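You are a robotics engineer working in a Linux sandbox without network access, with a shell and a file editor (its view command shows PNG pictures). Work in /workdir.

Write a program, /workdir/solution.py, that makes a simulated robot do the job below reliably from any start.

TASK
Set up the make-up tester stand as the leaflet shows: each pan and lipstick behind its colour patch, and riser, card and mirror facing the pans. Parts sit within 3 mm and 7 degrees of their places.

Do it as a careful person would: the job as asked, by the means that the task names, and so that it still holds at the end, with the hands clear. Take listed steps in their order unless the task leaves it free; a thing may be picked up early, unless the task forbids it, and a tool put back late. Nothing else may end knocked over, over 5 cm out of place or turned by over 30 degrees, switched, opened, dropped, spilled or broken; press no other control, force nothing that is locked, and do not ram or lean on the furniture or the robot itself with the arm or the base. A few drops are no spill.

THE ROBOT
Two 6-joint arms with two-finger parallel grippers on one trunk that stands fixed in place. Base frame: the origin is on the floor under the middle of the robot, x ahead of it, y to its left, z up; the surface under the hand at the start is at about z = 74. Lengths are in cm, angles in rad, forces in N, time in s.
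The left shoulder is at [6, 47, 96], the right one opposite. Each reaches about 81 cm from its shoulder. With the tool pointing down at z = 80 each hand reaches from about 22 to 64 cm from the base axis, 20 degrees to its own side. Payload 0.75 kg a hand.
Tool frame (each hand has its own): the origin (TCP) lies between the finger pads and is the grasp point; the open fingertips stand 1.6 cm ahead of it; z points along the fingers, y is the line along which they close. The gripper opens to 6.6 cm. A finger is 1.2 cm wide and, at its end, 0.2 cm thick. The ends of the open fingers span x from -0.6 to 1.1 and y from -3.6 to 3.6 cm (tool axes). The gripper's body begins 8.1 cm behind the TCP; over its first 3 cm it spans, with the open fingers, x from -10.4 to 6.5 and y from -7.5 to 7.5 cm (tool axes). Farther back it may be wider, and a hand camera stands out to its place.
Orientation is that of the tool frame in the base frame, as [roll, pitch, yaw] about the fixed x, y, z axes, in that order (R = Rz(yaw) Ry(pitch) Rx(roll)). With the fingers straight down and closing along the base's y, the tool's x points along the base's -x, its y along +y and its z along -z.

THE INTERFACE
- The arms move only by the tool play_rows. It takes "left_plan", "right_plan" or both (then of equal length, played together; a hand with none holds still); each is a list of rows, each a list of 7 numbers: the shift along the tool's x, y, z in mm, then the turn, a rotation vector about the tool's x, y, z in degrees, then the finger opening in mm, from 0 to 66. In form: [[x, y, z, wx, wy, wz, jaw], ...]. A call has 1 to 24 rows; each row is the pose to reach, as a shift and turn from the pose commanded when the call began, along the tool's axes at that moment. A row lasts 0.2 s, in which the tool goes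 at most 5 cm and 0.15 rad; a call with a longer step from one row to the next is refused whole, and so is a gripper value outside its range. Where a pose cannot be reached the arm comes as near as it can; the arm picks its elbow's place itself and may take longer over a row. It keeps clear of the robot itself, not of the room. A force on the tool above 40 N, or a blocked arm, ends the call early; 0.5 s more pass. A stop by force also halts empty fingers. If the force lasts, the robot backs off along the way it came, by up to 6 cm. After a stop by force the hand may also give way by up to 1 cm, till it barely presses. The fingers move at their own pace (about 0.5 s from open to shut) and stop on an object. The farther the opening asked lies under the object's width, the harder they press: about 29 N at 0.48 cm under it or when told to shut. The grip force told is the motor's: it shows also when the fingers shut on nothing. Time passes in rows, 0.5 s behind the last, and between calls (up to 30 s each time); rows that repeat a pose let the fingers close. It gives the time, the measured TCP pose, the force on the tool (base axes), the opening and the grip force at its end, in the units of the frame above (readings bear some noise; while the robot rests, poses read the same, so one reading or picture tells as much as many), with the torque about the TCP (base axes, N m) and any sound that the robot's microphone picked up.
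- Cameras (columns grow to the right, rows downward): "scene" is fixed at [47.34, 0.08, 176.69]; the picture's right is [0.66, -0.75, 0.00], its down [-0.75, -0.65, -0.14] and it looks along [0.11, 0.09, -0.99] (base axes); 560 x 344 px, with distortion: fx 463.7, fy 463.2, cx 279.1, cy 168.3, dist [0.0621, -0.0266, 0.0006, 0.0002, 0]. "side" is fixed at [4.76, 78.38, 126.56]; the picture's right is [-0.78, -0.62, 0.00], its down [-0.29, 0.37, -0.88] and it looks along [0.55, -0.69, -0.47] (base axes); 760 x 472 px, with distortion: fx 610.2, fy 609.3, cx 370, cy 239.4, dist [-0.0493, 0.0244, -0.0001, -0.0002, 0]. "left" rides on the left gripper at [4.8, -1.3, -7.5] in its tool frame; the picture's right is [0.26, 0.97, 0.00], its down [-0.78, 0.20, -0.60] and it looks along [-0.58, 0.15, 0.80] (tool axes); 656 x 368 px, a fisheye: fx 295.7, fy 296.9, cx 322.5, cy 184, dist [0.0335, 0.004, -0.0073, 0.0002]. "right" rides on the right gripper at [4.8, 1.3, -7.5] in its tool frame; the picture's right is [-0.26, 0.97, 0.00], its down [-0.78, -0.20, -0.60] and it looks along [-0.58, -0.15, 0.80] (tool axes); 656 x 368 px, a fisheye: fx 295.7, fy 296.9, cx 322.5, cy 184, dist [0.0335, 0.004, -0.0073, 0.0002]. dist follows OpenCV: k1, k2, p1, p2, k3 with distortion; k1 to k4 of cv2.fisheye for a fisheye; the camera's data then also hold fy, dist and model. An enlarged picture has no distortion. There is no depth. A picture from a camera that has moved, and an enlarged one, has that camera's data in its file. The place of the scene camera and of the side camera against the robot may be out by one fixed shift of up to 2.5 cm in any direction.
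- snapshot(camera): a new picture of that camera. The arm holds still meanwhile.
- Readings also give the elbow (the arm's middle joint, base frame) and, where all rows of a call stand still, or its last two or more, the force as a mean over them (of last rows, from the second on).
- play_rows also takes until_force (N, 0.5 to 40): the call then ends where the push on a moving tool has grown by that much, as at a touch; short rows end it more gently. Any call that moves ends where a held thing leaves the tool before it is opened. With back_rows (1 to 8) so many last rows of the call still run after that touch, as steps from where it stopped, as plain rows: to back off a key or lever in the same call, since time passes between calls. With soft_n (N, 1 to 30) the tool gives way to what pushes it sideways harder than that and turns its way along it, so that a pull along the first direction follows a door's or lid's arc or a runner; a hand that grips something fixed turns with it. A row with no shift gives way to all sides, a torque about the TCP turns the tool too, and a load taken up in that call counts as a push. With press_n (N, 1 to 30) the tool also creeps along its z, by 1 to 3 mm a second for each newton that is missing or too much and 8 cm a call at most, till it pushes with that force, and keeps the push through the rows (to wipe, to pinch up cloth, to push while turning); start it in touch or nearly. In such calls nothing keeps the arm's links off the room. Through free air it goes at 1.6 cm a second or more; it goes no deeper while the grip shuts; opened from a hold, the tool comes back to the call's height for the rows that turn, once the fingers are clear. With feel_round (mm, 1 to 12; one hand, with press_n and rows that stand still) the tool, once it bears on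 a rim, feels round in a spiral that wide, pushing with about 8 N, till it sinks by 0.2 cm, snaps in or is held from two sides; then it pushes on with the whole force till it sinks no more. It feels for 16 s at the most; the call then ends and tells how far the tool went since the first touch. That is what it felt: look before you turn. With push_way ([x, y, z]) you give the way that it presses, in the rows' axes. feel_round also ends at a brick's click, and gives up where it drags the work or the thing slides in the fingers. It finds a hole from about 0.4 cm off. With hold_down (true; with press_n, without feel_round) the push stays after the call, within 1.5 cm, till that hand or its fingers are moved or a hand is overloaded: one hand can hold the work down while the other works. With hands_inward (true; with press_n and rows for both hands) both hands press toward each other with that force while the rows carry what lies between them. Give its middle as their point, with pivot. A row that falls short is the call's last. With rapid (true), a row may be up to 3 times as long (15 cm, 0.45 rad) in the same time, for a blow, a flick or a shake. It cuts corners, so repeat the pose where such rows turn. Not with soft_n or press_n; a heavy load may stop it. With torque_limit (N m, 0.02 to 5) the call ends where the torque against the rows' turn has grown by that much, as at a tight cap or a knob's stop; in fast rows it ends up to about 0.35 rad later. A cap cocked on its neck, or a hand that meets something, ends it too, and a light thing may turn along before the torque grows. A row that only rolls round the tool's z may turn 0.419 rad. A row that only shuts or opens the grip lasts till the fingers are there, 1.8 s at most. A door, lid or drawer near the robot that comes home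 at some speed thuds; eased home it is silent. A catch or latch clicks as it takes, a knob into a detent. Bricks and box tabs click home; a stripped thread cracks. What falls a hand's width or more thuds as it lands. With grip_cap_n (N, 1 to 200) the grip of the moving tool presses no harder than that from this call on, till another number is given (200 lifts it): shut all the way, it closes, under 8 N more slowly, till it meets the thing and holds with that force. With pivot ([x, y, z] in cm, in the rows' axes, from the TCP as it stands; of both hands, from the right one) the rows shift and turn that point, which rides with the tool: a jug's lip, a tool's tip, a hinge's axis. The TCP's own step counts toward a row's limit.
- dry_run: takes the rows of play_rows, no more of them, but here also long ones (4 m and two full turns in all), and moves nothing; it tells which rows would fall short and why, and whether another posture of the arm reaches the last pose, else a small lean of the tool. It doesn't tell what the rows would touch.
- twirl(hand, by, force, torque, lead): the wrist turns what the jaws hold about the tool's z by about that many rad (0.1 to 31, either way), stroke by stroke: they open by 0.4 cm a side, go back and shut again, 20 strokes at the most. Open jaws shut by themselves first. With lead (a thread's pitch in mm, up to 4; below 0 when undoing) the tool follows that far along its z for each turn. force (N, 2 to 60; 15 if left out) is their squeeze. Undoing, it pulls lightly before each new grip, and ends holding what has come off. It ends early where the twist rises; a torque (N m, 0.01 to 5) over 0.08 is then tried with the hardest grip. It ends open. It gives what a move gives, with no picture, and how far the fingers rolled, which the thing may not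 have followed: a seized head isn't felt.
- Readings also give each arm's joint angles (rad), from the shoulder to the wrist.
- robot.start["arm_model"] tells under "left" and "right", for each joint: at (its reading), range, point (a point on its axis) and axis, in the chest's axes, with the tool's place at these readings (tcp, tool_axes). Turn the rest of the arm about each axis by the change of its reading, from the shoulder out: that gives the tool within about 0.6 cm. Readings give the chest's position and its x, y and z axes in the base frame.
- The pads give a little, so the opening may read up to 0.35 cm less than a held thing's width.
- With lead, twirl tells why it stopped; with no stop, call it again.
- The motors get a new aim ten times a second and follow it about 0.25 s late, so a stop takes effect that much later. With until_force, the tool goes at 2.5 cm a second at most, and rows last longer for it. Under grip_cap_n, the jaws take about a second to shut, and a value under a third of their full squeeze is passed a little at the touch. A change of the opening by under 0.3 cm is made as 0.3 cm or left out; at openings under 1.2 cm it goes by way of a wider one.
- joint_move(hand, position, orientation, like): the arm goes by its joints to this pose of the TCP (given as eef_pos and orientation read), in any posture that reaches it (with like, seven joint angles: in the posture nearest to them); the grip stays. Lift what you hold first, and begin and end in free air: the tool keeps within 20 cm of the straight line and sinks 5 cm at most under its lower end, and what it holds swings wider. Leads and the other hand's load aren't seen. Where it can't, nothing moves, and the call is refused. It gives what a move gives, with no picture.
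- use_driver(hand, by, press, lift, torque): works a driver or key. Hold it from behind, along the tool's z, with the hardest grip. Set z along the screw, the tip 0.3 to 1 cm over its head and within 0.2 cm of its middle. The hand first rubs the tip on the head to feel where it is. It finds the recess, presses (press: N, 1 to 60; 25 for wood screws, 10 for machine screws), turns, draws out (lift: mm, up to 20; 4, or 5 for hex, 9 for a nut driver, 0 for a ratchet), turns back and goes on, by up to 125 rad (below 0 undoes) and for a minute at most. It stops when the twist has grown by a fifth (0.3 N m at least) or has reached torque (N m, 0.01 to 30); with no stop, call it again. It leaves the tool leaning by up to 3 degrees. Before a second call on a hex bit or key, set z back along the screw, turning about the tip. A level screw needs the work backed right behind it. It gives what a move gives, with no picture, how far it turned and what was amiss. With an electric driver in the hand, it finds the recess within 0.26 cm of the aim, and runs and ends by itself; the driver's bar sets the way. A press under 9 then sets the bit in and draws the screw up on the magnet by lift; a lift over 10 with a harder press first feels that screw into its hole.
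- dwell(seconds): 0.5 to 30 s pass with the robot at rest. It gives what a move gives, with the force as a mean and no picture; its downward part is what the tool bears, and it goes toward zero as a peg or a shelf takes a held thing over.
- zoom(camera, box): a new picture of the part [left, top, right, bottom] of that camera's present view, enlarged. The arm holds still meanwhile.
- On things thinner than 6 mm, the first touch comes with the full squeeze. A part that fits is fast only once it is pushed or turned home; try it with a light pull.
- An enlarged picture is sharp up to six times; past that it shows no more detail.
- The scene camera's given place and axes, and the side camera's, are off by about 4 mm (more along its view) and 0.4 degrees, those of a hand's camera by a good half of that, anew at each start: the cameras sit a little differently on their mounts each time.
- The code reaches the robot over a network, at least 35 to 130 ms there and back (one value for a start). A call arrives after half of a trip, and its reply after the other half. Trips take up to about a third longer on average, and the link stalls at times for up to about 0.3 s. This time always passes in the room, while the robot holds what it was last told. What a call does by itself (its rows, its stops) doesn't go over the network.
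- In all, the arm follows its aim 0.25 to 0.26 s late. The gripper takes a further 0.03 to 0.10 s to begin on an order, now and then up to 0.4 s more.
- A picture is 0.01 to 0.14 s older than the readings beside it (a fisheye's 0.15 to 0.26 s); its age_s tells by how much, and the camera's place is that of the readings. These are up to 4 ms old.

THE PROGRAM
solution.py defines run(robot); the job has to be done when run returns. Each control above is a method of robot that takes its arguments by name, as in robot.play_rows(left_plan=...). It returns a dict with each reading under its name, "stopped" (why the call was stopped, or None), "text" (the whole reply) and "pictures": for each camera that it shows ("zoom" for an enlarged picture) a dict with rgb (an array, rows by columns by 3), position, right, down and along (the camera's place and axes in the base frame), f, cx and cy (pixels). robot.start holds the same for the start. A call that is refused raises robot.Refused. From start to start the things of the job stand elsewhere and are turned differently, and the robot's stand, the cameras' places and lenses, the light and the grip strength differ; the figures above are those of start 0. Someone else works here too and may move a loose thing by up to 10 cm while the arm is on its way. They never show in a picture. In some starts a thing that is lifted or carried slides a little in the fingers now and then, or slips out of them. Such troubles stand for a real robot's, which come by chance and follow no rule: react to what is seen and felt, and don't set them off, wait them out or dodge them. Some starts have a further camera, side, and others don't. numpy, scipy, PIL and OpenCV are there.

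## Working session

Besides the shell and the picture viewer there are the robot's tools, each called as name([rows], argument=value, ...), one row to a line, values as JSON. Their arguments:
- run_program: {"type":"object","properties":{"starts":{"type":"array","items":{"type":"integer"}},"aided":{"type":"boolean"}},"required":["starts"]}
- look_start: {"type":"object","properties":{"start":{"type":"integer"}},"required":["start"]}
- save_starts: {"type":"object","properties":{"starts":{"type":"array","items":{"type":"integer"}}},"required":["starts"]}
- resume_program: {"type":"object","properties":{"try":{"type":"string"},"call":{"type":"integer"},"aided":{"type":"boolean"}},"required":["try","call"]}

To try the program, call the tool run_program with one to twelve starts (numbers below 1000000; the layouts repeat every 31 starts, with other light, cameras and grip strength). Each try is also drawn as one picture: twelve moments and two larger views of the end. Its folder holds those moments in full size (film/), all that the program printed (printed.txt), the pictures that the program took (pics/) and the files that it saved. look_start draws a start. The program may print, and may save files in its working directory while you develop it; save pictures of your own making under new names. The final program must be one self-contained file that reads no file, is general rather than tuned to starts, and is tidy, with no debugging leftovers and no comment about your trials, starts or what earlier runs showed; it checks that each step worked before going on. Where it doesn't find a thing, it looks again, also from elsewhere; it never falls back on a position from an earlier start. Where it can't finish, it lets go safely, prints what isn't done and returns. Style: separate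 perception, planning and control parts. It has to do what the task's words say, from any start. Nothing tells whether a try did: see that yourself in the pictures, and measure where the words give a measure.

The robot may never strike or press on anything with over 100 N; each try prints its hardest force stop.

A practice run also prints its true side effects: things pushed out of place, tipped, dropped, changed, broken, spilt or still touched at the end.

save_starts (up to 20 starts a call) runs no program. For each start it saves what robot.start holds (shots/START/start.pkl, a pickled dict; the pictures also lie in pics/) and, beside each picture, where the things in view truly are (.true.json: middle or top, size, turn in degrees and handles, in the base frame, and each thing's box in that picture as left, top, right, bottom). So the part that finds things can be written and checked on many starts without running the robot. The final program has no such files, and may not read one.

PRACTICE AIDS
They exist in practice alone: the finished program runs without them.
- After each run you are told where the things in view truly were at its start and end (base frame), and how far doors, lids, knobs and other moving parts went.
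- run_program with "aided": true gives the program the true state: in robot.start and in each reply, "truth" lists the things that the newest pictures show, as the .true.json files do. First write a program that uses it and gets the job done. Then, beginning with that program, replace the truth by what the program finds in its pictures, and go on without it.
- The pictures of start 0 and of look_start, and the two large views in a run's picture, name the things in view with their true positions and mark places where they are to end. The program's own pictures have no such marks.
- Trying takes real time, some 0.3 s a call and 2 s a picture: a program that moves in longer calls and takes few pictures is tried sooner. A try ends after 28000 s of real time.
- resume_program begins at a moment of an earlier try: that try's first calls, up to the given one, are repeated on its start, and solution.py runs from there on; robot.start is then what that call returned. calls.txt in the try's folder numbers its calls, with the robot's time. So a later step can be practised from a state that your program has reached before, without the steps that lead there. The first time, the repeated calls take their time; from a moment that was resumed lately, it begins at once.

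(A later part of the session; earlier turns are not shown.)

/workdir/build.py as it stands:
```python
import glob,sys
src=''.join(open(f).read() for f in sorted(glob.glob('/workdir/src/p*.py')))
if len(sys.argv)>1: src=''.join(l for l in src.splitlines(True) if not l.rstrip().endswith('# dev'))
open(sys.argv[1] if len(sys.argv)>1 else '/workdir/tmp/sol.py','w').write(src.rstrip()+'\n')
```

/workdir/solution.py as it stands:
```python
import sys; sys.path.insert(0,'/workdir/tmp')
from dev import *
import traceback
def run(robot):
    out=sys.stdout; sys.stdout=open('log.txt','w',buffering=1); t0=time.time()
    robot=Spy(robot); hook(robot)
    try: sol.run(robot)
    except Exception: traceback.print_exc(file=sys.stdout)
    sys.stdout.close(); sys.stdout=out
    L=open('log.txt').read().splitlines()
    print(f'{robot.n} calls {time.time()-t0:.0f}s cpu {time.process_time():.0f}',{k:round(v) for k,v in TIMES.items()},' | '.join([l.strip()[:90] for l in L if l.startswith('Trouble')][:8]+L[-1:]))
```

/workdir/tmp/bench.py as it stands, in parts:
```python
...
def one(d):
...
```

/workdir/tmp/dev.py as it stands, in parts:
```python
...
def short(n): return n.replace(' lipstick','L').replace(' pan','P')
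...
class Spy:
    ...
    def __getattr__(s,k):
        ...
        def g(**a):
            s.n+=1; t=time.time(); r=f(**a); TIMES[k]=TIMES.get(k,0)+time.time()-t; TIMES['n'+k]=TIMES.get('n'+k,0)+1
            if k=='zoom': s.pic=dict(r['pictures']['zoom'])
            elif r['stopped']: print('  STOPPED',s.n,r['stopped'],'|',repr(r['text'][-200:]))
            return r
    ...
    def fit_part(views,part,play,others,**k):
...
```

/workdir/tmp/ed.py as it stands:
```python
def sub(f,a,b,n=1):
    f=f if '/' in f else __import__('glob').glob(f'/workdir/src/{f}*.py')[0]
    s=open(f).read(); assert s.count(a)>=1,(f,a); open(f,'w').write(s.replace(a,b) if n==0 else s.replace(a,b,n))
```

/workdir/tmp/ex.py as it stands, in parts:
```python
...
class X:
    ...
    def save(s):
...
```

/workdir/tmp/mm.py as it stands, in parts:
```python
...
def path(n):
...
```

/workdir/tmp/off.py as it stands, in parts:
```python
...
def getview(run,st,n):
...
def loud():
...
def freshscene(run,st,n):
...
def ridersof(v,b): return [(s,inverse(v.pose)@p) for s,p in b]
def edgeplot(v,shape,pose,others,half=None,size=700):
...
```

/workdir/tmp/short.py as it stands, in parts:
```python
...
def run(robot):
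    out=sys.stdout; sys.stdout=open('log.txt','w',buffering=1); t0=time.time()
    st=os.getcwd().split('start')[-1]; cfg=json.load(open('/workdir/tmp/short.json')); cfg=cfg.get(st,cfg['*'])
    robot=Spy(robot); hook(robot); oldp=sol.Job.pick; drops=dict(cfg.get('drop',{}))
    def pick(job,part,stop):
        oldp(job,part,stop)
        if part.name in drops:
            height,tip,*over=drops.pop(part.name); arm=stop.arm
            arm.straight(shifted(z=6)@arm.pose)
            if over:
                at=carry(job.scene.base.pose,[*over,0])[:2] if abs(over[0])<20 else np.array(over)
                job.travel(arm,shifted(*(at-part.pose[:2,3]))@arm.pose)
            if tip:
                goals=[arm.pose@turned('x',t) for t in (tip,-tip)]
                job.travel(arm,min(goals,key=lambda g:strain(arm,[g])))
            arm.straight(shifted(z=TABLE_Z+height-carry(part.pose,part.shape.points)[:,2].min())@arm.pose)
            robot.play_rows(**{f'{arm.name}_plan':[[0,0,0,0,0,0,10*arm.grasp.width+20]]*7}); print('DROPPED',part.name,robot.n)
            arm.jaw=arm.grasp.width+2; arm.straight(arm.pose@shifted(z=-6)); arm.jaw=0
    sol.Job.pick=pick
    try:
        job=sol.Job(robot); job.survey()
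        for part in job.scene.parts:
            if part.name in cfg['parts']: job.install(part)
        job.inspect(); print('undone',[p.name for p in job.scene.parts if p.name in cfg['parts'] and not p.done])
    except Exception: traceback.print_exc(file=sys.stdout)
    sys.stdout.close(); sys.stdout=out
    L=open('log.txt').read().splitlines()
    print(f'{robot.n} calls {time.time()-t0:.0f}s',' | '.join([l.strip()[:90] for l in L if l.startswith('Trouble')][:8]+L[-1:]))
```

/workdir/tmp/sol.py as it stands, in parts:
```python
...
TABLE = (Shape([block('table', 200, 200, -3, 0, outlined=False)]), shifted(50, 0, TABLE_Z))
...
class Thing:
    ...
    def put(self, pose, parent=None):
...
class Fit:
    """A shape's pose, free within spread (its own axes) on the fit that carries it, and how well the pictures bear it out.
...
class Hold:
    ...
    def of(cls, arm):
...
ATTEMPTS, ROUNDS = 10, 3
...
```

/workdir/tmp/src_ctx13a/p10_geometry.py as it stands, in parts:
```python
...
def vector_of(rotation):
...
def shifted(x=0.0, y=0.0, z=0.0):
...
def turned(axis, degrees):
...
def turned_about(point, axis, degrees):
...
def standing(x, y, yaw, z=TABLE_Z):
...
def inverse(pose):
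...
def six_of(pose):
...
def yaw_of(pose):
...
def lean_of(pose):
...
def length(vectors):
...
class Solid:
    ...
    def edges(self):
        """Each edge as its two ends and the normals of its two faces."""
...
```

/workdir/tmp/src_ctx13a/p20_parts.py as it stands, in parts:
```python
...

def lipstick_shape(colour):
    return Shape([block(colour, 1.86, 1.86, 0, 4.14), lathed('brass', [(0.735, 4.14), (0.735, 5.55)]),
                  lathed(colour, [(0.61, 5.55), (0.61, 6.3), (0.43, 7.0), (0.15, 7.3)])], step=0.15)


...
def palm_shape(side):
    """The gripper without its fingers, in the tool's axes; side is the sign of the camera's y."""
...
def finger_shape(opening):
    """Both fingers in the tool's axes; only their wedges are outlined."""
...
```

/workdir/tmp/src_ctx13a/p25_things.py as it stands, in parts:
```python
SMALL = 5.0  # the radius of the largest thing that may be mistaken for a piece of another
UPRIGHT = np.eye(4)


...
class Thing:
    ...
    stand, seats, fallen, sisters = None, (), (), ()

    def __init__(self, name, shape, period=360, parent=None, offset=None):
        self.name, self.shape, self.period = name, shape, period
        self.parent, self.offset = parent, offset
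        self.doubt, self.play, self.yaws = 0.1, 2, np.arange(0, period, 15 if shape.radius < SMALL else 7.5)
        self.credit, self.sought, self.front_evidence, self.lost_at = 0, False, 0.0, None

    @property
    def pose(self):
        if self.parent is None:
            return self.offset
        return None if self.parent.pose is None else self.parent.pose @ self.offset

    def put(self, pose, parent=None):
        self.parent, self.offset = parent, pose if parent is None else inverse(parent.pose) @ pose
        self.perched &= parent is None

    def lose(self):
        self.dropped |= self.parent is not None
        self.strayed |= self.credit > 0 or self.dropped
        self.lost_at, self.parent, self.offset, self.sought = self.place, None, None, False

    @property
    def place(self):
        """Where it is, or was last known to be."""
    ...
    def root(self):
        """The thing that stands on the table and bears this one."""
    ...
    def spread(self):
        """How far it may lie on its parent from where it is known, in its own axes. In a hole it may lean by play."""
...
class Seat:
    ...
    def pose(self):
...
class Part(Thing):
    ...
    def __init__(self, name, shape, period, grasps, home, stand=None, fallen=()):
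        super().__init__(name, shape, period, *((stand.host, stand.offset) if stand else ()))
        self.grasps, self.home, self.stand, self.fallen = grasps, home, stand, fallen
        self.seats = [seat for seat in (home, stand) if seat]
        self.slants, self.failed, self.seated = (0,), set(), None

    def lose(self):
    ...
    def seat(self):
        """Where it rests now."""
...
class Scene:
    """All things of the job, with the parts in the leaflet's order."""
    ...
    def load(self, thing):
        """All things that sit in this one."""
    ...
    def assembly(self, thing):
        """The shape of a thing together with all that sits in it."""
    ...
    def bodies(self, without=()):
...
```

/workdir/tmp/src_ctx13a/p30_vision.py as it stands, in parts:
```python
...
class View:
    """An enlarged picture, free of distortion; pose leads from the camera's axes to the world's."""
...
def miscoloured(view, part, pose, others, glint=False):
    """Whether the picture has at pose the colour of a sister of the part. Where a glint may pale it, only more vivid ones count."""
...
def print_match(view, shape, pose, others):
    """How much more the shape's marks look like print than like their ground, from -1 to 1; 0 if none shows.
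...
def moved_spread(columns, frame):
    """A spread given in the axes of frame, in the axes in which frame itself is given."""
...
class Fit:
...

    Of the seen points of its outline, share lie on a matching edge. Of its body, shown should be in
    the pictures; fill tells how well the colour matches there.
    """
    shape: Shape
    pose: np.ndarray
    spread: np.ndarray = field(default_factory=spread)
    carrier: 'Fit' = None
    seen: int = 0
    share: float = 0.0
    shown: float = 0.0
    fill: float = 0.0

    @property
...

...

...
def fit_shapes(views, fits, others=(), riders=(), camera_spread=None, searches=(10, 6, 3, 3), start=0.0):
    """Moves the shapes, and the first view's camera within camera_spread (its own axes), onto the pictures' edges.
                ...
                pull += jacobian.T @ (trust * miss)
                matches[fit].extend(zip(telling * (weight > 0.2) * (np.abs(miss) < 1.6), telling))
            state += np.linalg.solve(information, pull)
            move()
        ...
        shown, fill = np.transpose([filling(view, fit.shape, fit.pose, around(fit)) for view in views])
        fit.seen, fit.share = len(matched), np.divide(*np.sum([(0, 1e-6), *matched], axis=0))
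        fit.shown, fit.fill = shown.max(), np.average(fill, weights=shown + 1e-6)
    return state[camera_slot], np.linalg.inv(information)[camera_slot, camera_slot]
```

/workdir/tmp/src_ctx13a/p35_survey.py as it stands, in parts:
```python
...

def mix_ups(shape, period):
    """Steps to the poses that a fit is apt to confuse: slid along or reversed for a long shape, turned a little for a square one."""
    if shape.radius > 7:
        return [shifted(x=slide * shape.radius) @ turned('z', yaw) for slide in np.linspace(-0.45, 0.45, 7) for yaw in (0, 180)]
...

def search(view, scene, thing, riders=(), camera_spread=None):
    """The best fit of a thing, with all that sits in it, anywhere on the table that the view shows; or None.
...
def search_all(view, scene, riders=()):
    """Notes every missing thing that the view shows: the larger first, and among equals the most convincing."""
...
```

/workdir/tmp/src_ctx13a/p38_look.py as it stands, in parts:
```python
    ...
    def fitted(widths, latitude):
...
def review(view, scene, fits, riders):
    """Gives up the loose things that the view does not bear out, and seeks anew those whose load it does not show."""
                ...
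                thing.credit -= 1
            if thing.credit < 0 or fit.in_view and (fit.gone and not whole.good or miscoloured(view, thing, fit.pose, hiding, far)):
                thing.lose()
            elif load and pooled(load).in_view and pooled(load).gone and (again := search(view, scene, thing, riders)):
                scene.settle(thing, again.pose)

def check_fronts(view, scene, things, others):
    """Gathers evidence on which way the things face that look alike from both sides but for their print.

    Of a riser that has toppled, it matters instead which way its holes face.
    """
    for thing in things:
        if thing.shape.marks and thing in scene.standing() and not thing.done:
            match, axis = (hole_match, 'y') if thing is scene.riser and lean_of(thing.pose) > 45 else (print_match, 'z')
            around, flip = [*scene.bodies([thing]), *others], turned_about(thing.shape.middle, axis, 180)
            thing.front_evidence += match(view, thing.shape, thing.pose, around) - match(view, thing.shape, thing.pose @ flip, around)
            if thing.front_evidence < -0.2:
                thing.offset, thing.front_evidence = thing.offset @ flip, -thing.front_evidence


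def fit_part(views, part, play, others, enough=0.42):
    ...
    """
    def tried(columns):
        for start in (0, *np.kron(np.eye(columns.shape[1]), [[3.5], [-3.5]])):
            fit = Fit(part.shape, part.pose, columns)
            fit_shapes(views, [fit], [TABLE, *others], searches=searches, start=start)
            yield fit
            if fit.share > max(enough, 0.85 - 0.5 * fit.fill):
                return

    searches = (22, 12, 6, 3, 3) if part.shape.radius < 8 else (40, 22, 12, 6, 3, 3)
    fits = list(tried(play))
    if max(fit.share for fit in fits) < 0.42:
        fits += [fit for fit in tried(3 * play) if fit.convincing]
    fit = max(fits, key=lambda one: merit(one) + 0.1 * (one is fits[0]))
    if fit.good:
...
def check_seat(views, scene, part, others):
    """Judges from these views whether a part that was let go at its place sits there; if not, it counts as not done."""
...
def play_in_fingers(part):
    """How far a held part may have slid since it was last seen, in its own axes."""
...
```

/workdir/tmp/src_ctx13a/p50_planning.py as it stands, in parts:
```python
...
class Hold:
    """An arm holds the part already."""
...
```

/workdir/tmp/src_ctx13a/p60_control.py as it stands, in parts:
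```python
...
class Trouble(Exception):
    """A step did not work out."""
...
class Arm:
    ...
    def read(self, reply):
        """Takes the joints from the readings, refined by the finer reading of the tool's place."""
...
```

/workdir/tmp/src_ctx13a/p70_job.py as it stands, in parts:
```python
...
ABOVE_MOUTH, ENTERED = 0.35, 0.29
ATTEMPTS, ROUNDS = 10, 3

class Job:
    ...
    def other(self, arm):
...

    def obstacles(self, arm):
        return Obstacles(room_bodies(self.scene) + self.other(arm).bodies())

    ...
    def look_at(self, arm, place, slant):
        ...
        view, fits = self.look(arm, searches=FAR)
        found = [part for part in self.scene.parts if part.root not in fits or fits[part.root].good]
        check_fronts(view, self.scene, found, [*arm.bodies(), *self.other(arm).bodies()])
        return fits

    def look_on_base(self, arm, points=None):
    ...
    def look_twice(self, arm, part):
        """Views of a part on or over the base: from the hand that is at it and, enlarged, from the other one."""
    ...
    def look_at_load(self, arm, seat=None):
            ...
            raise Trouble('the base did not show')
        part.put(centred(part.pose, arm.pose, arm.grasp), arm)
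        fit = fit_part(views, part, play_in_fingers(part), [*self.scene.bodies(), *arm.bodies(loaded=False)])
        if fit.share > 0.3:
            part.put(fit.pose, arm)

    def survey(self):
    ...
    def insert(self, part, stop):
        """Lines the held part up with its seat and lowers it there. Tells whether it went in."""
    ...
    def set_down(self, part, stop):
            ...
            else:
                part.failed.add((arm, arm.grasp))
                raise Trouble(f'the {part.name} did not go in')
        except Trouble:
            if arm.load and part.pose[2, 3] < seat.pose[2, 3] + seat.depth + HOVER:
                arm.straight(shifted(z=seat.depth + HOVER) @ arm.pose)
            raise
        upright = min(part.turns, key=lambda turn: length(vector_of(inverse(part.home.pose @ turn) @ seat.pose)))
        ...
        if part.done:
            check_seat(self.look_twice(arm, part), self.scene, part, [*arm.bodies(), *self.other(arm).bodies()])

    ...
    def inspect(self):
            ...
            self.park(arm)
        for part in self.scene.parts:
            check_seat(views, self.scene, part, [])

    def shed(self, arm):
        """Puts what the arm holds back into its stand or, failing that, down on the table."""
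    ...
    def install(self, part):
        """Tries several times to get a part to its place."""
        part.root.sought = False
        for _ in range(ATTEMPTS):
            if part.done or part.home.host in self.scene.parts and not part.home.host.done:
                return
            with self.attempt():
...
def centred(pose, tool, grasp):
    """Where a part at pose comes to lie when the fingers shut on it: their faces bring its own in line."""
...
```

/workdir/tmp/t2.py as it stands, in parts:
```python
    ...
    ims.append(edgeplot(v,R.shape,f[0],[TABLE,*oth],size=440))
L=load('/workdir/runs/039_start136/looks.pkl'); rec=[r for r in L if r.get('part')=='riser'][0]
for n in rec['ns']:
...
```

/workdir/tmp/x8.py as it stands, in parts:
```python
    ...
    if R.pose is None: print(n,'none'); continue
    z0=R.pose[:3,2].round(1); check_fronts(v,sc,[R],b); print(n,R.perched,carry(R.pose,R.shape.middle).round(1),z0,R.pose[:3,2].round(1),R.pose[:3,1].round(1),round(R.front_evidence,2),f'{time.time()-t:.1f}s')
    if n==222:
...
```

View /workdir/tmp/m.png

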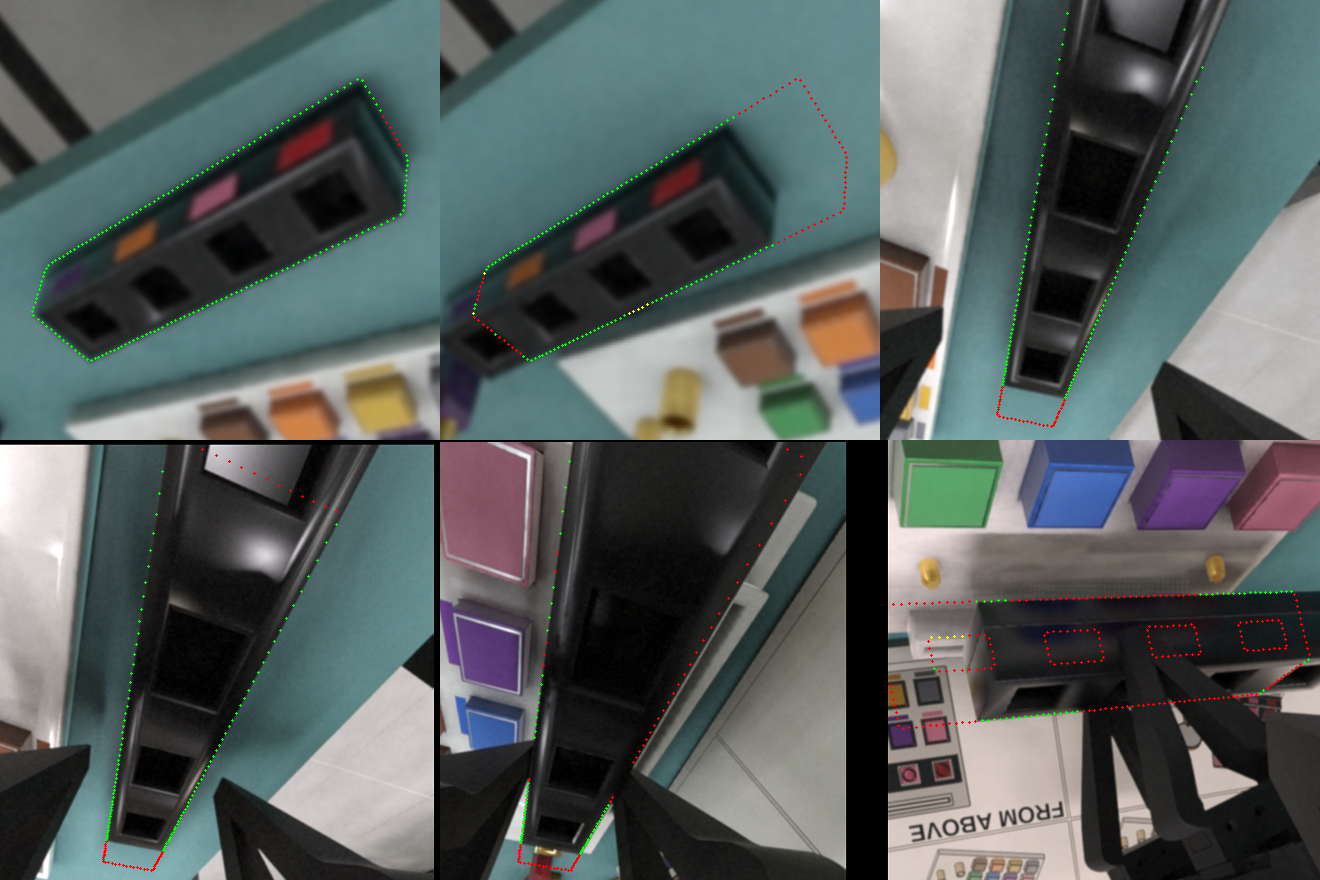

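```bash
cd /workdir && cat > tmp/t3.py <<'EOF'
import sys,glob; sys.path.insert(0,'/workdir/tmp')
from off import *
sc=freshscene(39,136,207); R=sc.riser
r,v,b=getview(39,136,207)
for k,x in r['fits'].items():
    if sc.by[k].parent is None and k!='riser': sc.by[k].put(x[0])
R.lose(); R.strayed=True; loud()
f=sol.search(v,sc,R,ridersof(v,b)); print(f.pose[:3,3],yaw_of(f.pose))
oth=[TABLE,*sc.bodies(),*b]
ims=[edgeplot(v,R.shape,f.pose,oth,size=600,half=130)]
r2,v2,b2=getview(39,136,210); R.lose()
f2=sol.search(v2,sc,R,ridersof(v2,b2)); print(f2 and (f2.pose[:3,3],yaw_of(f2.pose)))
if f2: ims.append(edgeplot(v,R.shape,f2.pose,oth,size=600,half=130))
Image.fromarray(np.hstack(ims)).save('tmp/m.png')
print([(t.name,t.place.round(1)) for t in sc.things if 'lipstick' in t.name])
EOF
python3 tmp/t3.py | cut -c1-130
```

```text
   try (36.0,12.0,90) -> (36.0,11.3,91) seen 121 share 0.87 shown 1.00 fill 0.96
   try (36.0,12.0,-90) -> (36.0,11.3,-89) seen 121 share 0.87 shown 1.00 fill 0.94
   try (36.0,14.0,90) -> (36.0,11.3,91) seen 121 share 0.73 shown 1.00 fill 0.96
   try (36.0,9.0,90) -> (36.0,9.4,91) seen 114 share 0.58 shown 1.00 fill 0.93
   try (36.0,9.0,-90) -> (36.0,9.4,-89) seen 114 share 0.58 shown 1.00 fill 0.94
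   try (36.0,16.0,90) -> (35.9,16.4,91) seen 119 share 0.44 shown 1.00 fill 0.75
   try (36.0,14.0,-98) -> (35.9,14.3,-89) seen 133 share 0.44 shown 1.00 fill 0.86
   try (36.0,7.0,-90) -> (36.0,8.2,-89) seen 108 share 0.49 shown 1.00 fill 0.95
   try (34.6,13.1,-96) -> (34.6,12.3,-89) seen 244 share 0.35 shown 1.00 fill 0.77
   try (34.6,15.1,-96) -> (34.6,13.9,-89) seen 251 share 0.30 shown 1.00 fill 0.74
   try (37.4,10.8,80) -> (37.4,11.6,91) seen 241 share 0.38 shown 1.00 fill 0.63
   try (37.4,16.0,88) -> (37.3,16.4,91) seen 239 share 0.26 shown 1.00 fill 0.57
   try (33.7,11.3,-104) -> (34.6,11.6,-89) seen 241 share 0.39 shown 1.00 fill 0.79
   try (37.4,13.8,80) -> (37.4,14.1,91) seen 251 share 0.32 shown 1.00 fill 0.64
   try (33.7,9.3,-104) -> (34.7,9.4,-89) seen 233 share 0.33 shown 1.00 fill 0.82
   try (34.6,17.1,-96) -> (34.5,17.2,-89) seen 247 share 0.26 shown 1.00 fill 0.53
   try (34.6,11.0,88) -> (34.6,11.6,91) seen 137 share 0.66 shown 1.00 fill 0.93
   try (34.6,13.0,88) -> (34.6,11.9,91) seen 138 share 0.62 shown 1.00 fill 0.95
   try (37.4,12.0,-88) -> (37.4,11.6,-89) seen 137 share 0.65 shown 1.00 fill 0.94
   try (34.6,15.0,88) -> (34.6,12.3,91) seen 140 share 0.61 shown 1.00 fill 0.95
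   try (37.4,13.9,-96) -> (37.4,12.3,-89) seen 140 share 0.62 shown 1.00 fill 0.93
   try (37.4,10.0,-88) -> (37.4,11.6,-89) seen 137 share 0.65 shown 1.00 fill 0.94
   try (34.6,9.0,88) -> (34.7,9.4,91) seen 129 share 0.60 shown 1.00 fill 0.92
   try (37.4,6.0,-88) -> (37.5,7.8,-89) seen 122 share 0.47 shown 1.00 fill 0.89
   try (36.0,11.3,91) -> (36.0,11.3,91) seen 121 share 0.87 shown 1.00 fill 0.96
   try (36.0,11.3,-89) -> (36.0,11.3,-89) seen 121 share 0.87 shown 1.00 fill 0.94
[35.96 11.3  74.  ] 90.99712057004841
   try (37.0,9.0,-98) -> (36.9,8.4,-89) seen 266 share 0.93 shown 1.00 fill 0.96
   try (37.0,9.0,98) -> (36.9,8.4,91) seen 178 share 0.97 shown 1.00 fill 0.86
   try (37.0,11.0,98) -> (36.9,8.4,91) seen 178 share 0.97 shown 1.00 fill 0.86
   try (37.0,7.0,98) -> (36.9,8.4,91) seen 178 share 0.97 shown 1.00 fill 0.86
   try (37.0,7.0,-90) -> (36.9,8.4,-89) seen 266 share 0.93 shown 1.00 fill 0.96
   try (37.0,11.0,-83) -> (36.9,8.4,-89) seen 266 share 0.93 shown 1.00 fill 0.96
   try (38.0,3.0,98) -> (37.0,4.4,91) seen 157 share 0.64 shown 1.00 fill 0.80
   try (38.0,3.0,-83) -> (37.0,4.4,-89) seen 248 share 0.31 shown 1.00 fill 0.90
   try (38.4,9.0,88) -> (38.1,8.9,91) seen 281 share 0.53 shown 1.00 fill 0.81
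   try (35.6,9.1,-96) -> (35.3,8.8,-89) seen 281 share 0.54 shown 1.00 fill 0.81
   try (38.4,7.0,88) -> (38.1,8.8,91) seen 281 share 0.53 shown 1.00 fill 0.80
   try (38.4,11.0,88) -> (38.1,8.9,91) seen 281 share 0.54 shown 1.00 fill 0.81
   try (35.6,11.1,-96) -> (35.3,8.8,-89) seen 281 share 0.54 shown 1.00 fill 0.81
   try (36.7,7.3,-104) -> (36.3,8.5,-97) seen 278 share 0.34 shown 1.00 fill 0.88
   try (35.7,3.3,-104) -> (35.4,4.2,-89) seen 250 share 0.40 shown 1.00 fill 0.76
   try (38.4,5.1,96) -> (38.1,7.0,91) seen 280 share 0.51 shown 1.00 fill 0.83
   try (35.6,9.0,88) -> (35.3,8.8,91) seen 178 share 0.84 shown 1.00 fill 0.93
   try (38.4,9.0,-88) -> (38.1,8.9,-89) seen 178 share 0.85 shown 1.00 fill 0.90
   try (38.4,11.0,-88) -> (38.1,8.9,-89) seen 178 share 0.85 shown 1.00 fill 0.90
   try (35.6,7.0,88) -> (35.3,8.8,91) seen 178 share 0.84 shown 1.00 fill 0.93
   try (35.6,11.0,88) -> (35.3,8.8,91) seen 178 share 0.85 shown 1.00 fill 0.92
   try (38.4,5.0,-88) -> (38.1,7.6,-89) seen 178 share 0.69 shown 1.00 fill 0.91
   try (38.4,7.0,-88) -> (38.1,8.8,-89) seen 178 share 0.84 shown 1.00 fill 0.90
   try (35.6,4.9,96) -> (35.3,6.9,91) seen 178 share 0.67 shown 1.00 fill 0.91
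   try (36.9,8.4,-89) -> (36.9,8.4,-89) seen 266 share 0.93 shown 1.00 fill 0.96
   try (36.9,8.4,-89) -> (36.9,8.4,-89) seen 266 share 0.93 shown 1.00 fill 0.96
(array([36.93,  8.44, 74.  ]), np.float64(-89.21797028434253))
[('purple lipstick', array([38.8, -2.9, 74. ])), ('orange lipstick', array([35.1, -6.4, 74. ])), ('rose lipstick', array([ 39.6, -
```

View /workdir/tmp/m.png

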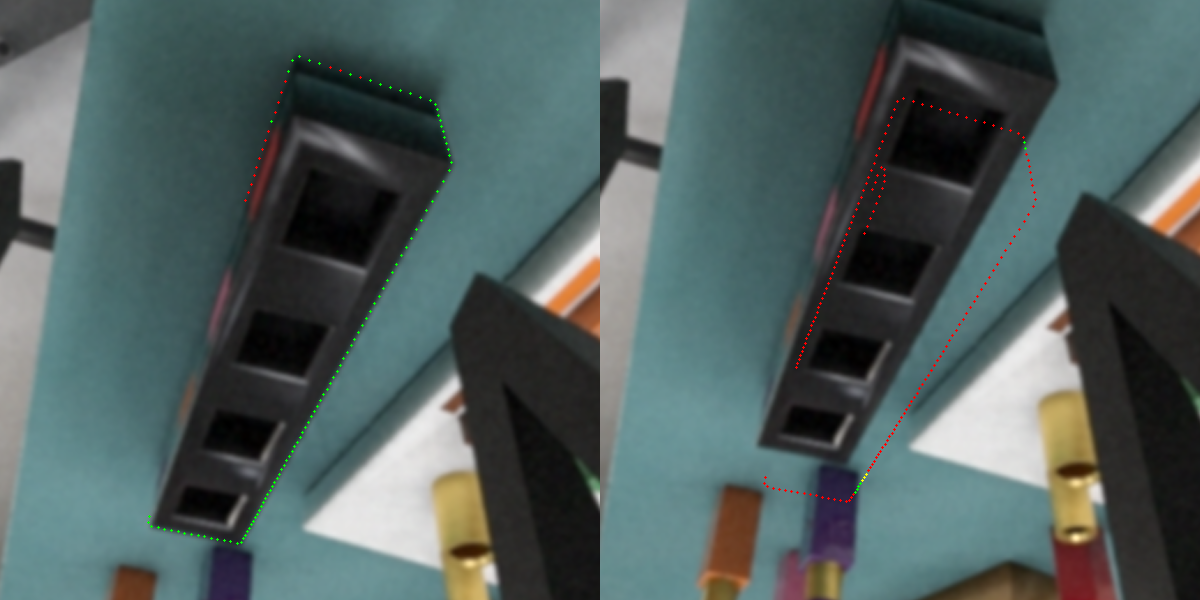

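```bash
cd /workdir && cat > tmp/e.py <<'EOF'
from ed import sub
sub('p30','''    Of the seen points of its outline, share lie on a matching edge. Of its body, shown should be in
    the pictures; fill tells how well the colour matches there.
''','''    Of the seen points of its outline, share lie on a matching edge; of those on edges across its length, ends.
    Of its body, shown should be in the pictures; fill tells how well the colour matches there.
''')
sub('p30','''    share: float = 0.0
    shown: float = 0.0
''','''    share: float = 0.0
    ends: float = 1.0
    shown: float = 0.0
''')
sub('p30','''    @property
    def gone(self):
''','''    @property
    def slid(self):
        """Whether a long shape may lie elsewhere along its length, with only its sides on their edges."""
        return self.shape.radius > LONG and self.ends < 0.3

    @property
    def gone(self):
''')
sub('p30','''                matches[fit].extend(zip(telling * (weight > 0.2) * (np.abs(miss) < 1.6), telling))
''','''                matches[fit].extend(zip((weight > 0.2) & (np.abs(miss) < 1.6), telling, np.abs(outline.ways[:, 0]) < 0.5))
''')
sub('p30','''        fit.seen, fit.share = len(matched), np.divide(*np.sum([(0, 1e-6), *matched], axis=0))
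''','''        hits, telling, across = np.transpose([(0, 1e-6, 0), *matched])
        fit.seen, fit.share = len(matched), np.average(hits, weights=telling)
        fit.ends = (hits @ across + 3) / (across.sum() + 3)
''')
sub('p25','''SMALL = 5.0  # the radius of the largest thing that may be mistaken for a piece of another
''','''SMALL = 5.0  # the radius of the largest thing that may be mistaken for a piece of another
LONG = 7.5  # beyond this radius, a thing still fits its sides when it has slid along them
''')
sub('p35','if shape.radius > 7:','if shape.radius > LONG:')
EOF
(cd tmp && python3 e.py) && python3 build.py && cat > tmp/t3.py <<'EOF'
import sys,glob; sys.path.insert(0,'/workdir/tmp')
from off import *
sc=Scene(); S={t.name:t for t in sc.things}; print({k:round(t.shape.radius,1) for k,t in S.items() if t.shape.radius>4}, round(sc.assembly(S['foot']).radius,1))
import collections
out=collections.defaultdict(list)
for d in sorted(glob.glob('/workdir/runs/039_*')):
    st=int(d.split('start')[-1]); cams=dict(load(d+'/cams.pkl')); L=open(d+'/log.txt').read()
    import re
    a=int(re.search(r'== riser call (\d+)',L).group(1)); z=int(re.search(r'== purple lipstick call (\d+)',L).group(1))
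    for r in load(d+'/looks.pkl'):
        if 'cam' not in r or not (a<=r['n']<=z or r['n']<20): continue
        p=dict(cams[r['n']]); p['rgb']=np.asarray(Image.open(f"{d}/r{r['n']:04d}.png")); v=sol.View(p); v.pose=r['cam']
        side=-1 if r['arm']=='left' else 1; b=[(palm_shape(side),r['riders'][1]),(finger_shape(round(r['width'],1)),r['riders'][2])]
        if r['load']: b.append((S[r['load'][0]].shape,r['load'][1]))
        for k in ('riser','card','holder'):
            if k in r['fits'] and r['fits'][k][1]>=40 and r['fits'][k][2]>0.4:
                f=Fit(S[k].shape,r['fits'][k][0],spread(.01,.01)); fit_shapes([v],[f],[TABLE,*b,*((S[o].shape,x[0]) for o,x in r['fits'].items() if o!=k)],searches=(3,))
                out[k].append((f.ends,f.share,f.seen,st,r['n']))
for k,v in out.items():
    v.sort(); print(k,len(v),np.percentile([x[0] for x in v],[5,10,25,50]).round(2)); print('  ',' '.join(f'{e:.2f}/{s:.2f}/{n}@{st}:{c}' for e,s,n,st,c in v if e<0.36))
EOF
time python3 tmp/t3.py
```

```text
{'base': np.float64(14.7), 'leaflet': np.float64(26.2), 'holder': np.float64(8.2), 'foot': np.float64(5.5), 'riser': np.float64(8.3), 'card': np.float64(9.0), 'mirror': np.float64(7.0), 'big brush': np.float64(6.7), 'slim brush': np.float64(6.3)} 9.4
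riser 226 [0.43 0.58 0.79 0.92]
   0.10/0.69/153@136:215 0.15/0.54/65@136:319 0.15/0.55/69@136:324 0.15/0.58/67@136:314 0.17/0.61/178@136:210 0.18/0.45/139@136:328 0.18/0.55/142@136:283 0.18/0.75/142@136:213 0.26/0.46/130@136:288 0.31/0.42/279@133:285
card 98 [0.54 0.6  0.74 0.9 ]
   0.29/0.61/108@132:240
holder 178 [0.53 0.63 0.74 0.86]
   
real	0m29.157s
user	0m28.913s
sys	0m0.244s
```

```bash
cd /workdir && cat > tmp/t3.py <<'EOF'
import sys,glob; sys.path.insert(0,'/workdir/tmp')
from off import *
sc=Scene(); S={t.name:t for t in sc.things}
import collections
out=collections.defaultdict(list)
for d in sorted(glob.glob('/workdir/runs/039_*')+glob.glob('/workdir/runs/036_*')+glob.glob('/workdir/runs/038_*')):
    st=int(d.split('start')[-1]); cams=dict(load(d+'/cams.pkl')); L=load(d+'/looks.pkl'); R={r['n']:r for r in L if 'cam' in r}; cnt=collections.Counter()
    for rec in L:
        k=rec.get('part')
        if k not in ('riser','card','mirror') or len(rec['ns'])<2 or cnt[k]>=2 or not R[rec['ns'][0]]['load']: continue
        cnt[k]+=1; e=0; VB=[]
        for n in rec['ns']:
            r=R[n]; p=dict(cams[n]); p['rgb']=np.asarray(Image.open(f"{d}/r{n:04d}.png")); v=sol.View(p); v.pose=r['cam']
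            side=-1 if r['arm']=='left' else 1; VB.append((v,[(palm_shape(side),r['riders'][1]),(finger_shape(round(r['width'],1)),r['riders'][2])]+[(S[o].shape,x[0]) for o,x in r['fits'].items() if o!=k]))
        oth=VB[0][1]+VB[1][1]; flip=turned_about(S[k].shape.middle,'z',180)
        for v,_ in VB: e+=print_match(v,S[k].shape,rec['pose'],oth)-print_match(v,S[k].shape,rec['pose']@flip,oth)
        out[k].append((round(float(e),2),st))
for k,v in out.items(): v.sort(); print(k,' '.join(f'{e}@{s}' for e,s in v))
EOF
time python3 tmp/t3.py
```

```text
riser -0.69@136 -0.63@136 0.2@133 0.21@133 0.31@143 0.44@134 0.44@143 0.45@134 0.48@139 0.49@141 0.5@132 0.5@137 0.52@137 0.53@139 0.53@141 0.54@98 0.54@132 0.54@138 0.56@98 0.58@74 0.58@130 0.59@140 0.6@142 0.62@140 0.64@74 0.66@138 0.67@79 0.67@120 0.67@121 0.67@130 0.68@120 0.68@142 0.75@121 0.78@135 0.8@79 0.82@135
mirror 0.67@138 0.69@80 0.7@142 0.73@138 0.76@142 0.77@122 0.78@80 0.78@122 0.78@136 0.79@136 0.79@137 0.81@137 0.96@135 0.97@135 1.07@126 1.15@131 1.16@140 1.16@140 1.24@134 1.27@134 1.28@139 1.29@126 1.29@131 1.29@139 1.35@133 1.36@133 1.37@143 1.41@132 1.41@132 1.41@141 1.41@141 1.42@143
card 0.45@135 0.47@135 0.49@140 0.51@133 0.54@132 0.54@132 0.54@142 0.54@142 0.55@139 0.55@140 0.57@133 0.57@138 0.57@139 0.57@141 0.58@136 0.59@134 0.59@137 0.59@138 0.61@134 0.61@137 0.61@141 0.63@136 0.64@143 0.65@143
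real	0m20.546s
user	0m20.450s
sys	0m0.192s
```

```bash
cd /workdir && cat > tmp/e.py <<'EOF'
from ed import sub
sub('p30','return self.shape.radius > LONG and self.ends < 0.3','return self.shape.radius > LONG and self.share > 0.4 and self.ends < 0.25')
sub('p38','''            if thing.credit < 0 or fit.in_view and (fit.gone and not whole.good or miscoloured(view, thing, fit.pose, hiding, far)):
                thing.lose()
''','''            absent = fit.in_view and (fit.gone and not whole.good or miscoloured(view, thing, fit.pose, hiding, far))
            if absent or thing.credit < 0 or any(fits[one].slid for one in scene.parts if one.root is thing and one in fits):
                thing.lose()
''')
sub('p38','''def check_fronts(view, scene, things, others):
    """Gathers evidence on which way the things face that look alike from both sides but for their print.

    Of a riser that has toppled, it matters instead which way its holes face.
    """
    for thing in things:
        if thing.shape.marks and thing in scene.standing() and not thing.done:
            match, axis = (hole_match, 'y') if thing is scene.riser and lean_of(thing.pose) > 45 else (print_match, 'z')
            around, flip = [*scene.bodies([thing]), *others], turned_about(thing.shape.middle, axis, 180)
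            thing.front_evidence += match(view, thing.shape, thing.pose, around) - match(view, thing.shape, thing.pose @ flip, around)
            if thing.front_evidence < -0.2:
                thing.offset, thing.front_evidence = thing.offset @ flip, -thing.front_evidence
''','''def check_front(views, scene, part, others):
    """Gathers evidence on which way a part faces that looks alike from both sides but for its print.

    Of a riser that has toppled, it matters instead which way its holes face.
    """
    if not part.shape.marks or part.done:
        return
    match, axis = (hole_match, 'y') if part is scene.riser and lean_of(part.pose) > 45 else (print_match, 'z')
    around, flip = [*scene.bodies([part]), *others], turned_about(part.shape.middle, axis, 180)
    for view in views:
        part.front_evidence += match(view, part.shape, part.pose, around) - match(view, part.shape, part.pose @ flip, around)
    if part.front_evidence < -0.2:
        part.offset, part.front_evidence = part.offset @ flip, -part.front_evidence
''')
sub('p38','''    def tried(columns):
        for start in (0, *np.kron(np.eye(columns.shape[1]), [[3.5], [-3.5]])):
            fit = Fit(part.shape, part.pose, columns)
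            fit_shapes(views, [fit], [TABLE, *others], searches=searches, start=start)
            yield fit
            if fit.share > max(enough, 0.85 - 0.5 * fit.fill):
                return

    searches = (22, 12, 6, 3, 3) if part.shape.radius < 8 else (40, 22, 12, 6, 3, 3)
    fits = list(tried(play))
    if max(fit.share for fit in fits) < 0.42:
        fits += [fit for fit in tried(3 * play) if fit.convincing]
''','''    def fitted(pose, columns, start=0):
        fit = Fit(part.shape, pose, columns)
        fit_shapes(views, [fit], [TABLE, *others], searches=searches, start=start)
        return fit

    def tried(columns):
        for start in (0, *np.kron(np.eye(columns.shape[1]), [[3.5], [-3.5]])):
            yield (fit := fitted(part.pose, columns, start))
            if fit.share > max(enough, 0.85 - 0.5 * fit.fill):
                return

    searches = (40, 22, 12, 6, 3, 3) if part.shape.radius > LONG else (22, 12, 6, 3, 3)
    fits = list(tried(play))
    if all(fit.share < 0.42 or fit.slid for fit in fits):
        farther = [*tried(3 * play), *(fitted(part.pose @ step, 3 * play) for step in mix_ups(part.shape))]
        fits += [fit for fit in farther if fit.convincing]
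''')
sub('p35','def mix_ups(shape, period):','def mix_ups(shape, period=360):')
sub('p70','''        found = [part for part in self.scene.parts if part.root not in fits or fits[part.root].good]
        check_fronts(view, self.scene, found, [*arm.bodies(), *self.other(arm).bodies()])
        return fits
''','''        for part in self.scene.parts:
            if part in self.scene.standing() and (part.root not in fits or fits[part.root].good):
                check_front([view], self.scene, part, self.arm_bodies())
''')
sub('p70','''    def obstacles(self, arm):
''','''    def arm_bodies(self, loaded=True):
        return [body for arm in self.arms for body in arm.bodies(loaded)]

    def obstacles(self, arm):
''')
sub('p70','''        part.put(centred(part.pose, arm.pose, arm.grasp), arm)
        fit = fit_part(views, part, play_in_fingers(part), [*self.scene.bodies(), *arm.bodies(loaded=False)])
        if fit.share > 0.3:
            part.put(fit.pose, arm)
''','''        held = centred(part.pose, arm.pose, arm.grasp)
        part.put(held, arm)
        fit = fit_part(views, part, play_in_fingers(part), [*self.scene.bodies(), *arm.bodies(loaded=False)])
        if fit.share > 0.3:
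            part.put(fit.pose, arm)
        if over_base:
            part.front_evidence = 0.0
            check_front(views, self.scene, part, self.arm_bodies(loaded=False))
        if length(vector_of(inverse(held) @ part.pose)) > 2:
            arm.grasp = Hold.of(arm).grasp
            raise Trouble(f'the {part.name} is held back to front')
''')
sub('p70','''                part.failed.add((arm, arm.grasp))
                raise Trouble(f'the {part.name} did not go in')
''','''                part.failed.add((arm, arm.grasp))
                part.jams += 1
                if seat.host is self.scene.riser:
                    check_seat(self.look_twice(arm, seat.host), self.scene, seat.host, self.arm_bodies())
                raise Trouble(f'the {part.name} did not go in')
''')
sub('p70','''check_seat(self.look_twice(arm, part), self.scene, part, [*arm.bodies(), *self.other(arm).bodies()])''','''check_seat(self.look_twice(arm, part), self.scene, part, self.arm_bodies())''')
sub('p70','''        part.root.sought = False
        for _ in range(ATTEMPTS):
            if part.done or part.home.host in self.scene.parts and not part.home.host.done:
''','''        part.root.sought = False
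        for _ in range(ATTEMPTS):
            if part.done or part.jams >= JAMS or part.home.host in self.scene.parts and not part.home.host.done:
''')
sub('p70','ATTEMPTS, ROUNDS = 10, 3','ATTEMPTS, JAMS, ROUNDS = 10, 3, 3')
sub('p25','self.slants, self.failed, self.seated = (0,), set(), None','self.slants, self.failed, self.jams, self.seated = (0,), set(), 0, None')
EOF
(cd tmp && python3 e.py) && python3 build.py && grep -n "look_at(\|check_fronts" src/*.py tmp/st3.py tmp/bench.py; python3 - <<'EOF'
import re
s=open('/workdir/tmp/dev.py').read()
s=s.replace("            s.n+=1; t=time.time();","            if s.n>1250: raise RuntimeError('dev cap')\n            s.n+=1; t=time.time();")
open('/workdir/tmp/dev.py','w').write(s)
EOF
cat tmp/res.py; ls runs/039_start136/job*.pkl | head -12; sed -n 195,215p runs/039_start136/calls.txt | cut -c1-120
```

```text
src/p70_job.py:65:    def look_at(self, arm, place, slant):
src/p70_job.py:145:            self.look_at(self.arms[int(y < 5)], (x, y), slant)
src/p70_job.py:155:                self.look_at(arm, part.place, slant)
src/p70_job.py:361:            self.look_at(self.nearest(part)[0], part.place, 35)
import sys; sys.path.insert(0,'/workdir/tmp')
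from off import *
from x6 import upgraded
import traceback,json
def run(robot):
    out=sys.stdout; sys.stdout=open('log.txt','w',buffering=1); t0=time.time()
    cfg=json.load(open('/workdir/tmp/res.json')); R,S,N=cfg['run'],cfg['start'],cfg['call']
    job=upgraded(jobat(R,S,N)); old=job.scene; job.scene=sc=freshscene(R,S,N)
    sc.trodden={sc.by[t.name]:v for t,v in old.trodden.items()}
    for o in old.things: sc.by[o.name].front_evidence=o.front_evidence
    spy=job.robot; spy.r=robot; spy.Refused=robot.Refused; spy.n=N; hook(spy)
    M=load(f'/workdir/runs/{R:03d}_start{S}/moves.pkl')
    for a in job.arms:
        m=[m for m in M if m['arm']==a.name and m['n']<=N][-1]; a.aim,a.joints,a.ways,a.width,a.jaw=m['aim'],m['end'],m['ways'],m['width'],m['width']
    for name in cfg['lost']: sc.by[name].dropped=True; sc.by[name].lose()
    try:
        for part in sc.parts:
            if part.name in cfg['parts']: job.install(part)
        job.inspect(); print('undone',[p.name for p in sc.parts if p.name in cfg['parts'] and not p.done])
    except Exception: traceback.print_exc(file=sys.stdout)
    sys.stdout.close(); sys.stdout=out
    L=open('log.txt').read().splitlines()
    print(f'{spy.n} calls {time.time()-t0:.0f}s',' | '.join([l.strip()[:90] for l in L if l.startswith('Trouble')][:8]+L[-1:]))
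runs/039_start136/job109.pkl
runs/039_start136/job1133.pkl
runs/039_start136/job130.pkl
runs/039_start136/job155.pkl
runs/039_start136/job1572.pkl
runs/039_start136/job180.pkl
runs/039_start136/job19.pkl
runs/039_start136/job201.pkl
runs/039_start136/job2087.pkl
runs/039_start136/job2117.pkl
runs/039_start136/job2144.pkl
runs/039_start136/job2177.pkl
195 366.1 s zoom
196 366.5 s zoom
197 369.2 s play_rows
198 371.5 s play_rows
199 373.9 s play_rows
200 373.9 s zoom
201 374.4 s zoom
202 380.5 s play_rows
203 382.9 s play_rows
204 384.3 s play_rows
205 384.3 s zoom
206 389.5 s play_rows
207 389.6 s zoom
208 398.9 s play_rows
209 400.1 s play_rows
210 400.1 s zoom
211 407.0 s play_rows
212 409.8 s play_rows
213 409.9 s zoom
214 412.3 s play_rows
215 412.4 s zoom
```

```bash
cd /workdir && cat > tmp/t3.py <<'EOF'
import sys,glob; sys.path.insert(0,'/workdir/tmp')
from off import *
def setup(n):
    sc=freshscene(39,136,n); r,v,b=getview(39,136,n)
    for k,x in r['fits'].items():
        if sc.by[k].parent is None: sc.by[k].put(x[0])
    return sc,r,v,b
for n in (210,213,215):
    sc,r,v,b=setup(n); R=sc.riser
    fits={R:Fit(R.shape,R.pose,R.spread)}; fit_shapes([v],list(fits.values()),[TABLE,*sc.bodies([R]),*b],searches=NEAR)
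    review(v,sc,fits,ridersof(v,b)); lost=R.pose is None; search_all(v,sc,ridersof(v,b))
    print(n,'lost',lost,R.pose is not None and (R.pose[:3,3].round(1),round(yaw_of(R.pose)),round(lean_of(R.pose))))
L=load('/workdir/runs/039_start136/looks.pkl')
for rec in [r for r in L if r.get('part')=='riser'][:8:7]+[r for r in L if r.get('part')=='riser' and r['ns'][0]==283]:
    sc=freshscene(39,136,rec['ns'][0]); R=sc.riser; V=[getview(39,136,n) for n in rec['ns']]
    R.put(rec['before']); oth=[*sc.bodies([R]),*V[0][2],*V[1][2]]; t=time.time()
    play=moved_spread(spread(0.2,0.04,0.2,0.7,3,0.7),inverse(R.pose)@V[0][0]['tool']@shifted(*FINGERTIP)) if V[0][0]['load'] else spread(0.15,0.15,0.2,3,3,3)
    f=fit_part([v for r,v,b in V],R,play,oth); R.put(f.pose); R.front_evidence=0; check_front([v for r,v,b in V],sc,R,V[0][2]+V[1][2])
    d=six_of(inverse(rec['before'])@R.pose); print(rec['ns'],round(f.share,2),round(f.fill,2),round(f.ends,2),d[:3].round(2),np.degrees(d[3:]).round(1),R.front_evidence,f'{time.time()-t:.1f}s')
EOF
python3 tmp/t3.py
```

```text
210 lost True (array([36.9,  8.4, 74. ]), -89, 0)
213 lost True (array([36.9,  8.5, 74. ]), -89, 0)
215 lost True (array([36.9,  8.6, 74. ]), -89, 0)
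[223, 224] 0.29 0.82 0.09 [ 0.04 -0.03 -0.1 ] [ -0.1  -0.  179.9] 0.62755466 9.4s
[271, 272] 0.71 0.94 0.63 [-2.87 -0.13  0.06] [  0.3   3.8 179.9] 0.56149304 17.3s
[283, 284] 0.67 0.96 0.77 [-2.83  0.03  0.51] [  5.8  -0.2 179.7] 0.7041682 10.5s
```

```bash
cd /workdir && python3 - <<'EOF'
s=open('/workdir/tmp/short.py').read()
s=s.replace("    sol.Job.pick=pick\n","""    sol.Job.pick=pick; oldf=sol.Job.find_front; flips=list(cfg.get('flip',[]))
    def find_front(job,part):
        oldf(job,part)
        if part.name in flips: flips.remove(part.name); part.offset=part.offset@turned('z',180); part.front_evidence=5; print('FLIPPED',part.name)
    sol.Job.find_front=find_front
""")
open('/workdir/tmp/short.py','w').write(s)
EOF
echo '{"*":{"parts":["riser"],"flip":["riser"]},"137":{"parts":["card"],"flip":["card"]},"138":{"parts":["mirror"],"flip":["mirror"]},"136":{"parts":["riser"]}}' > tmp/short.json; cp tmp/short.py solution.py
```

```text
(no output)
```

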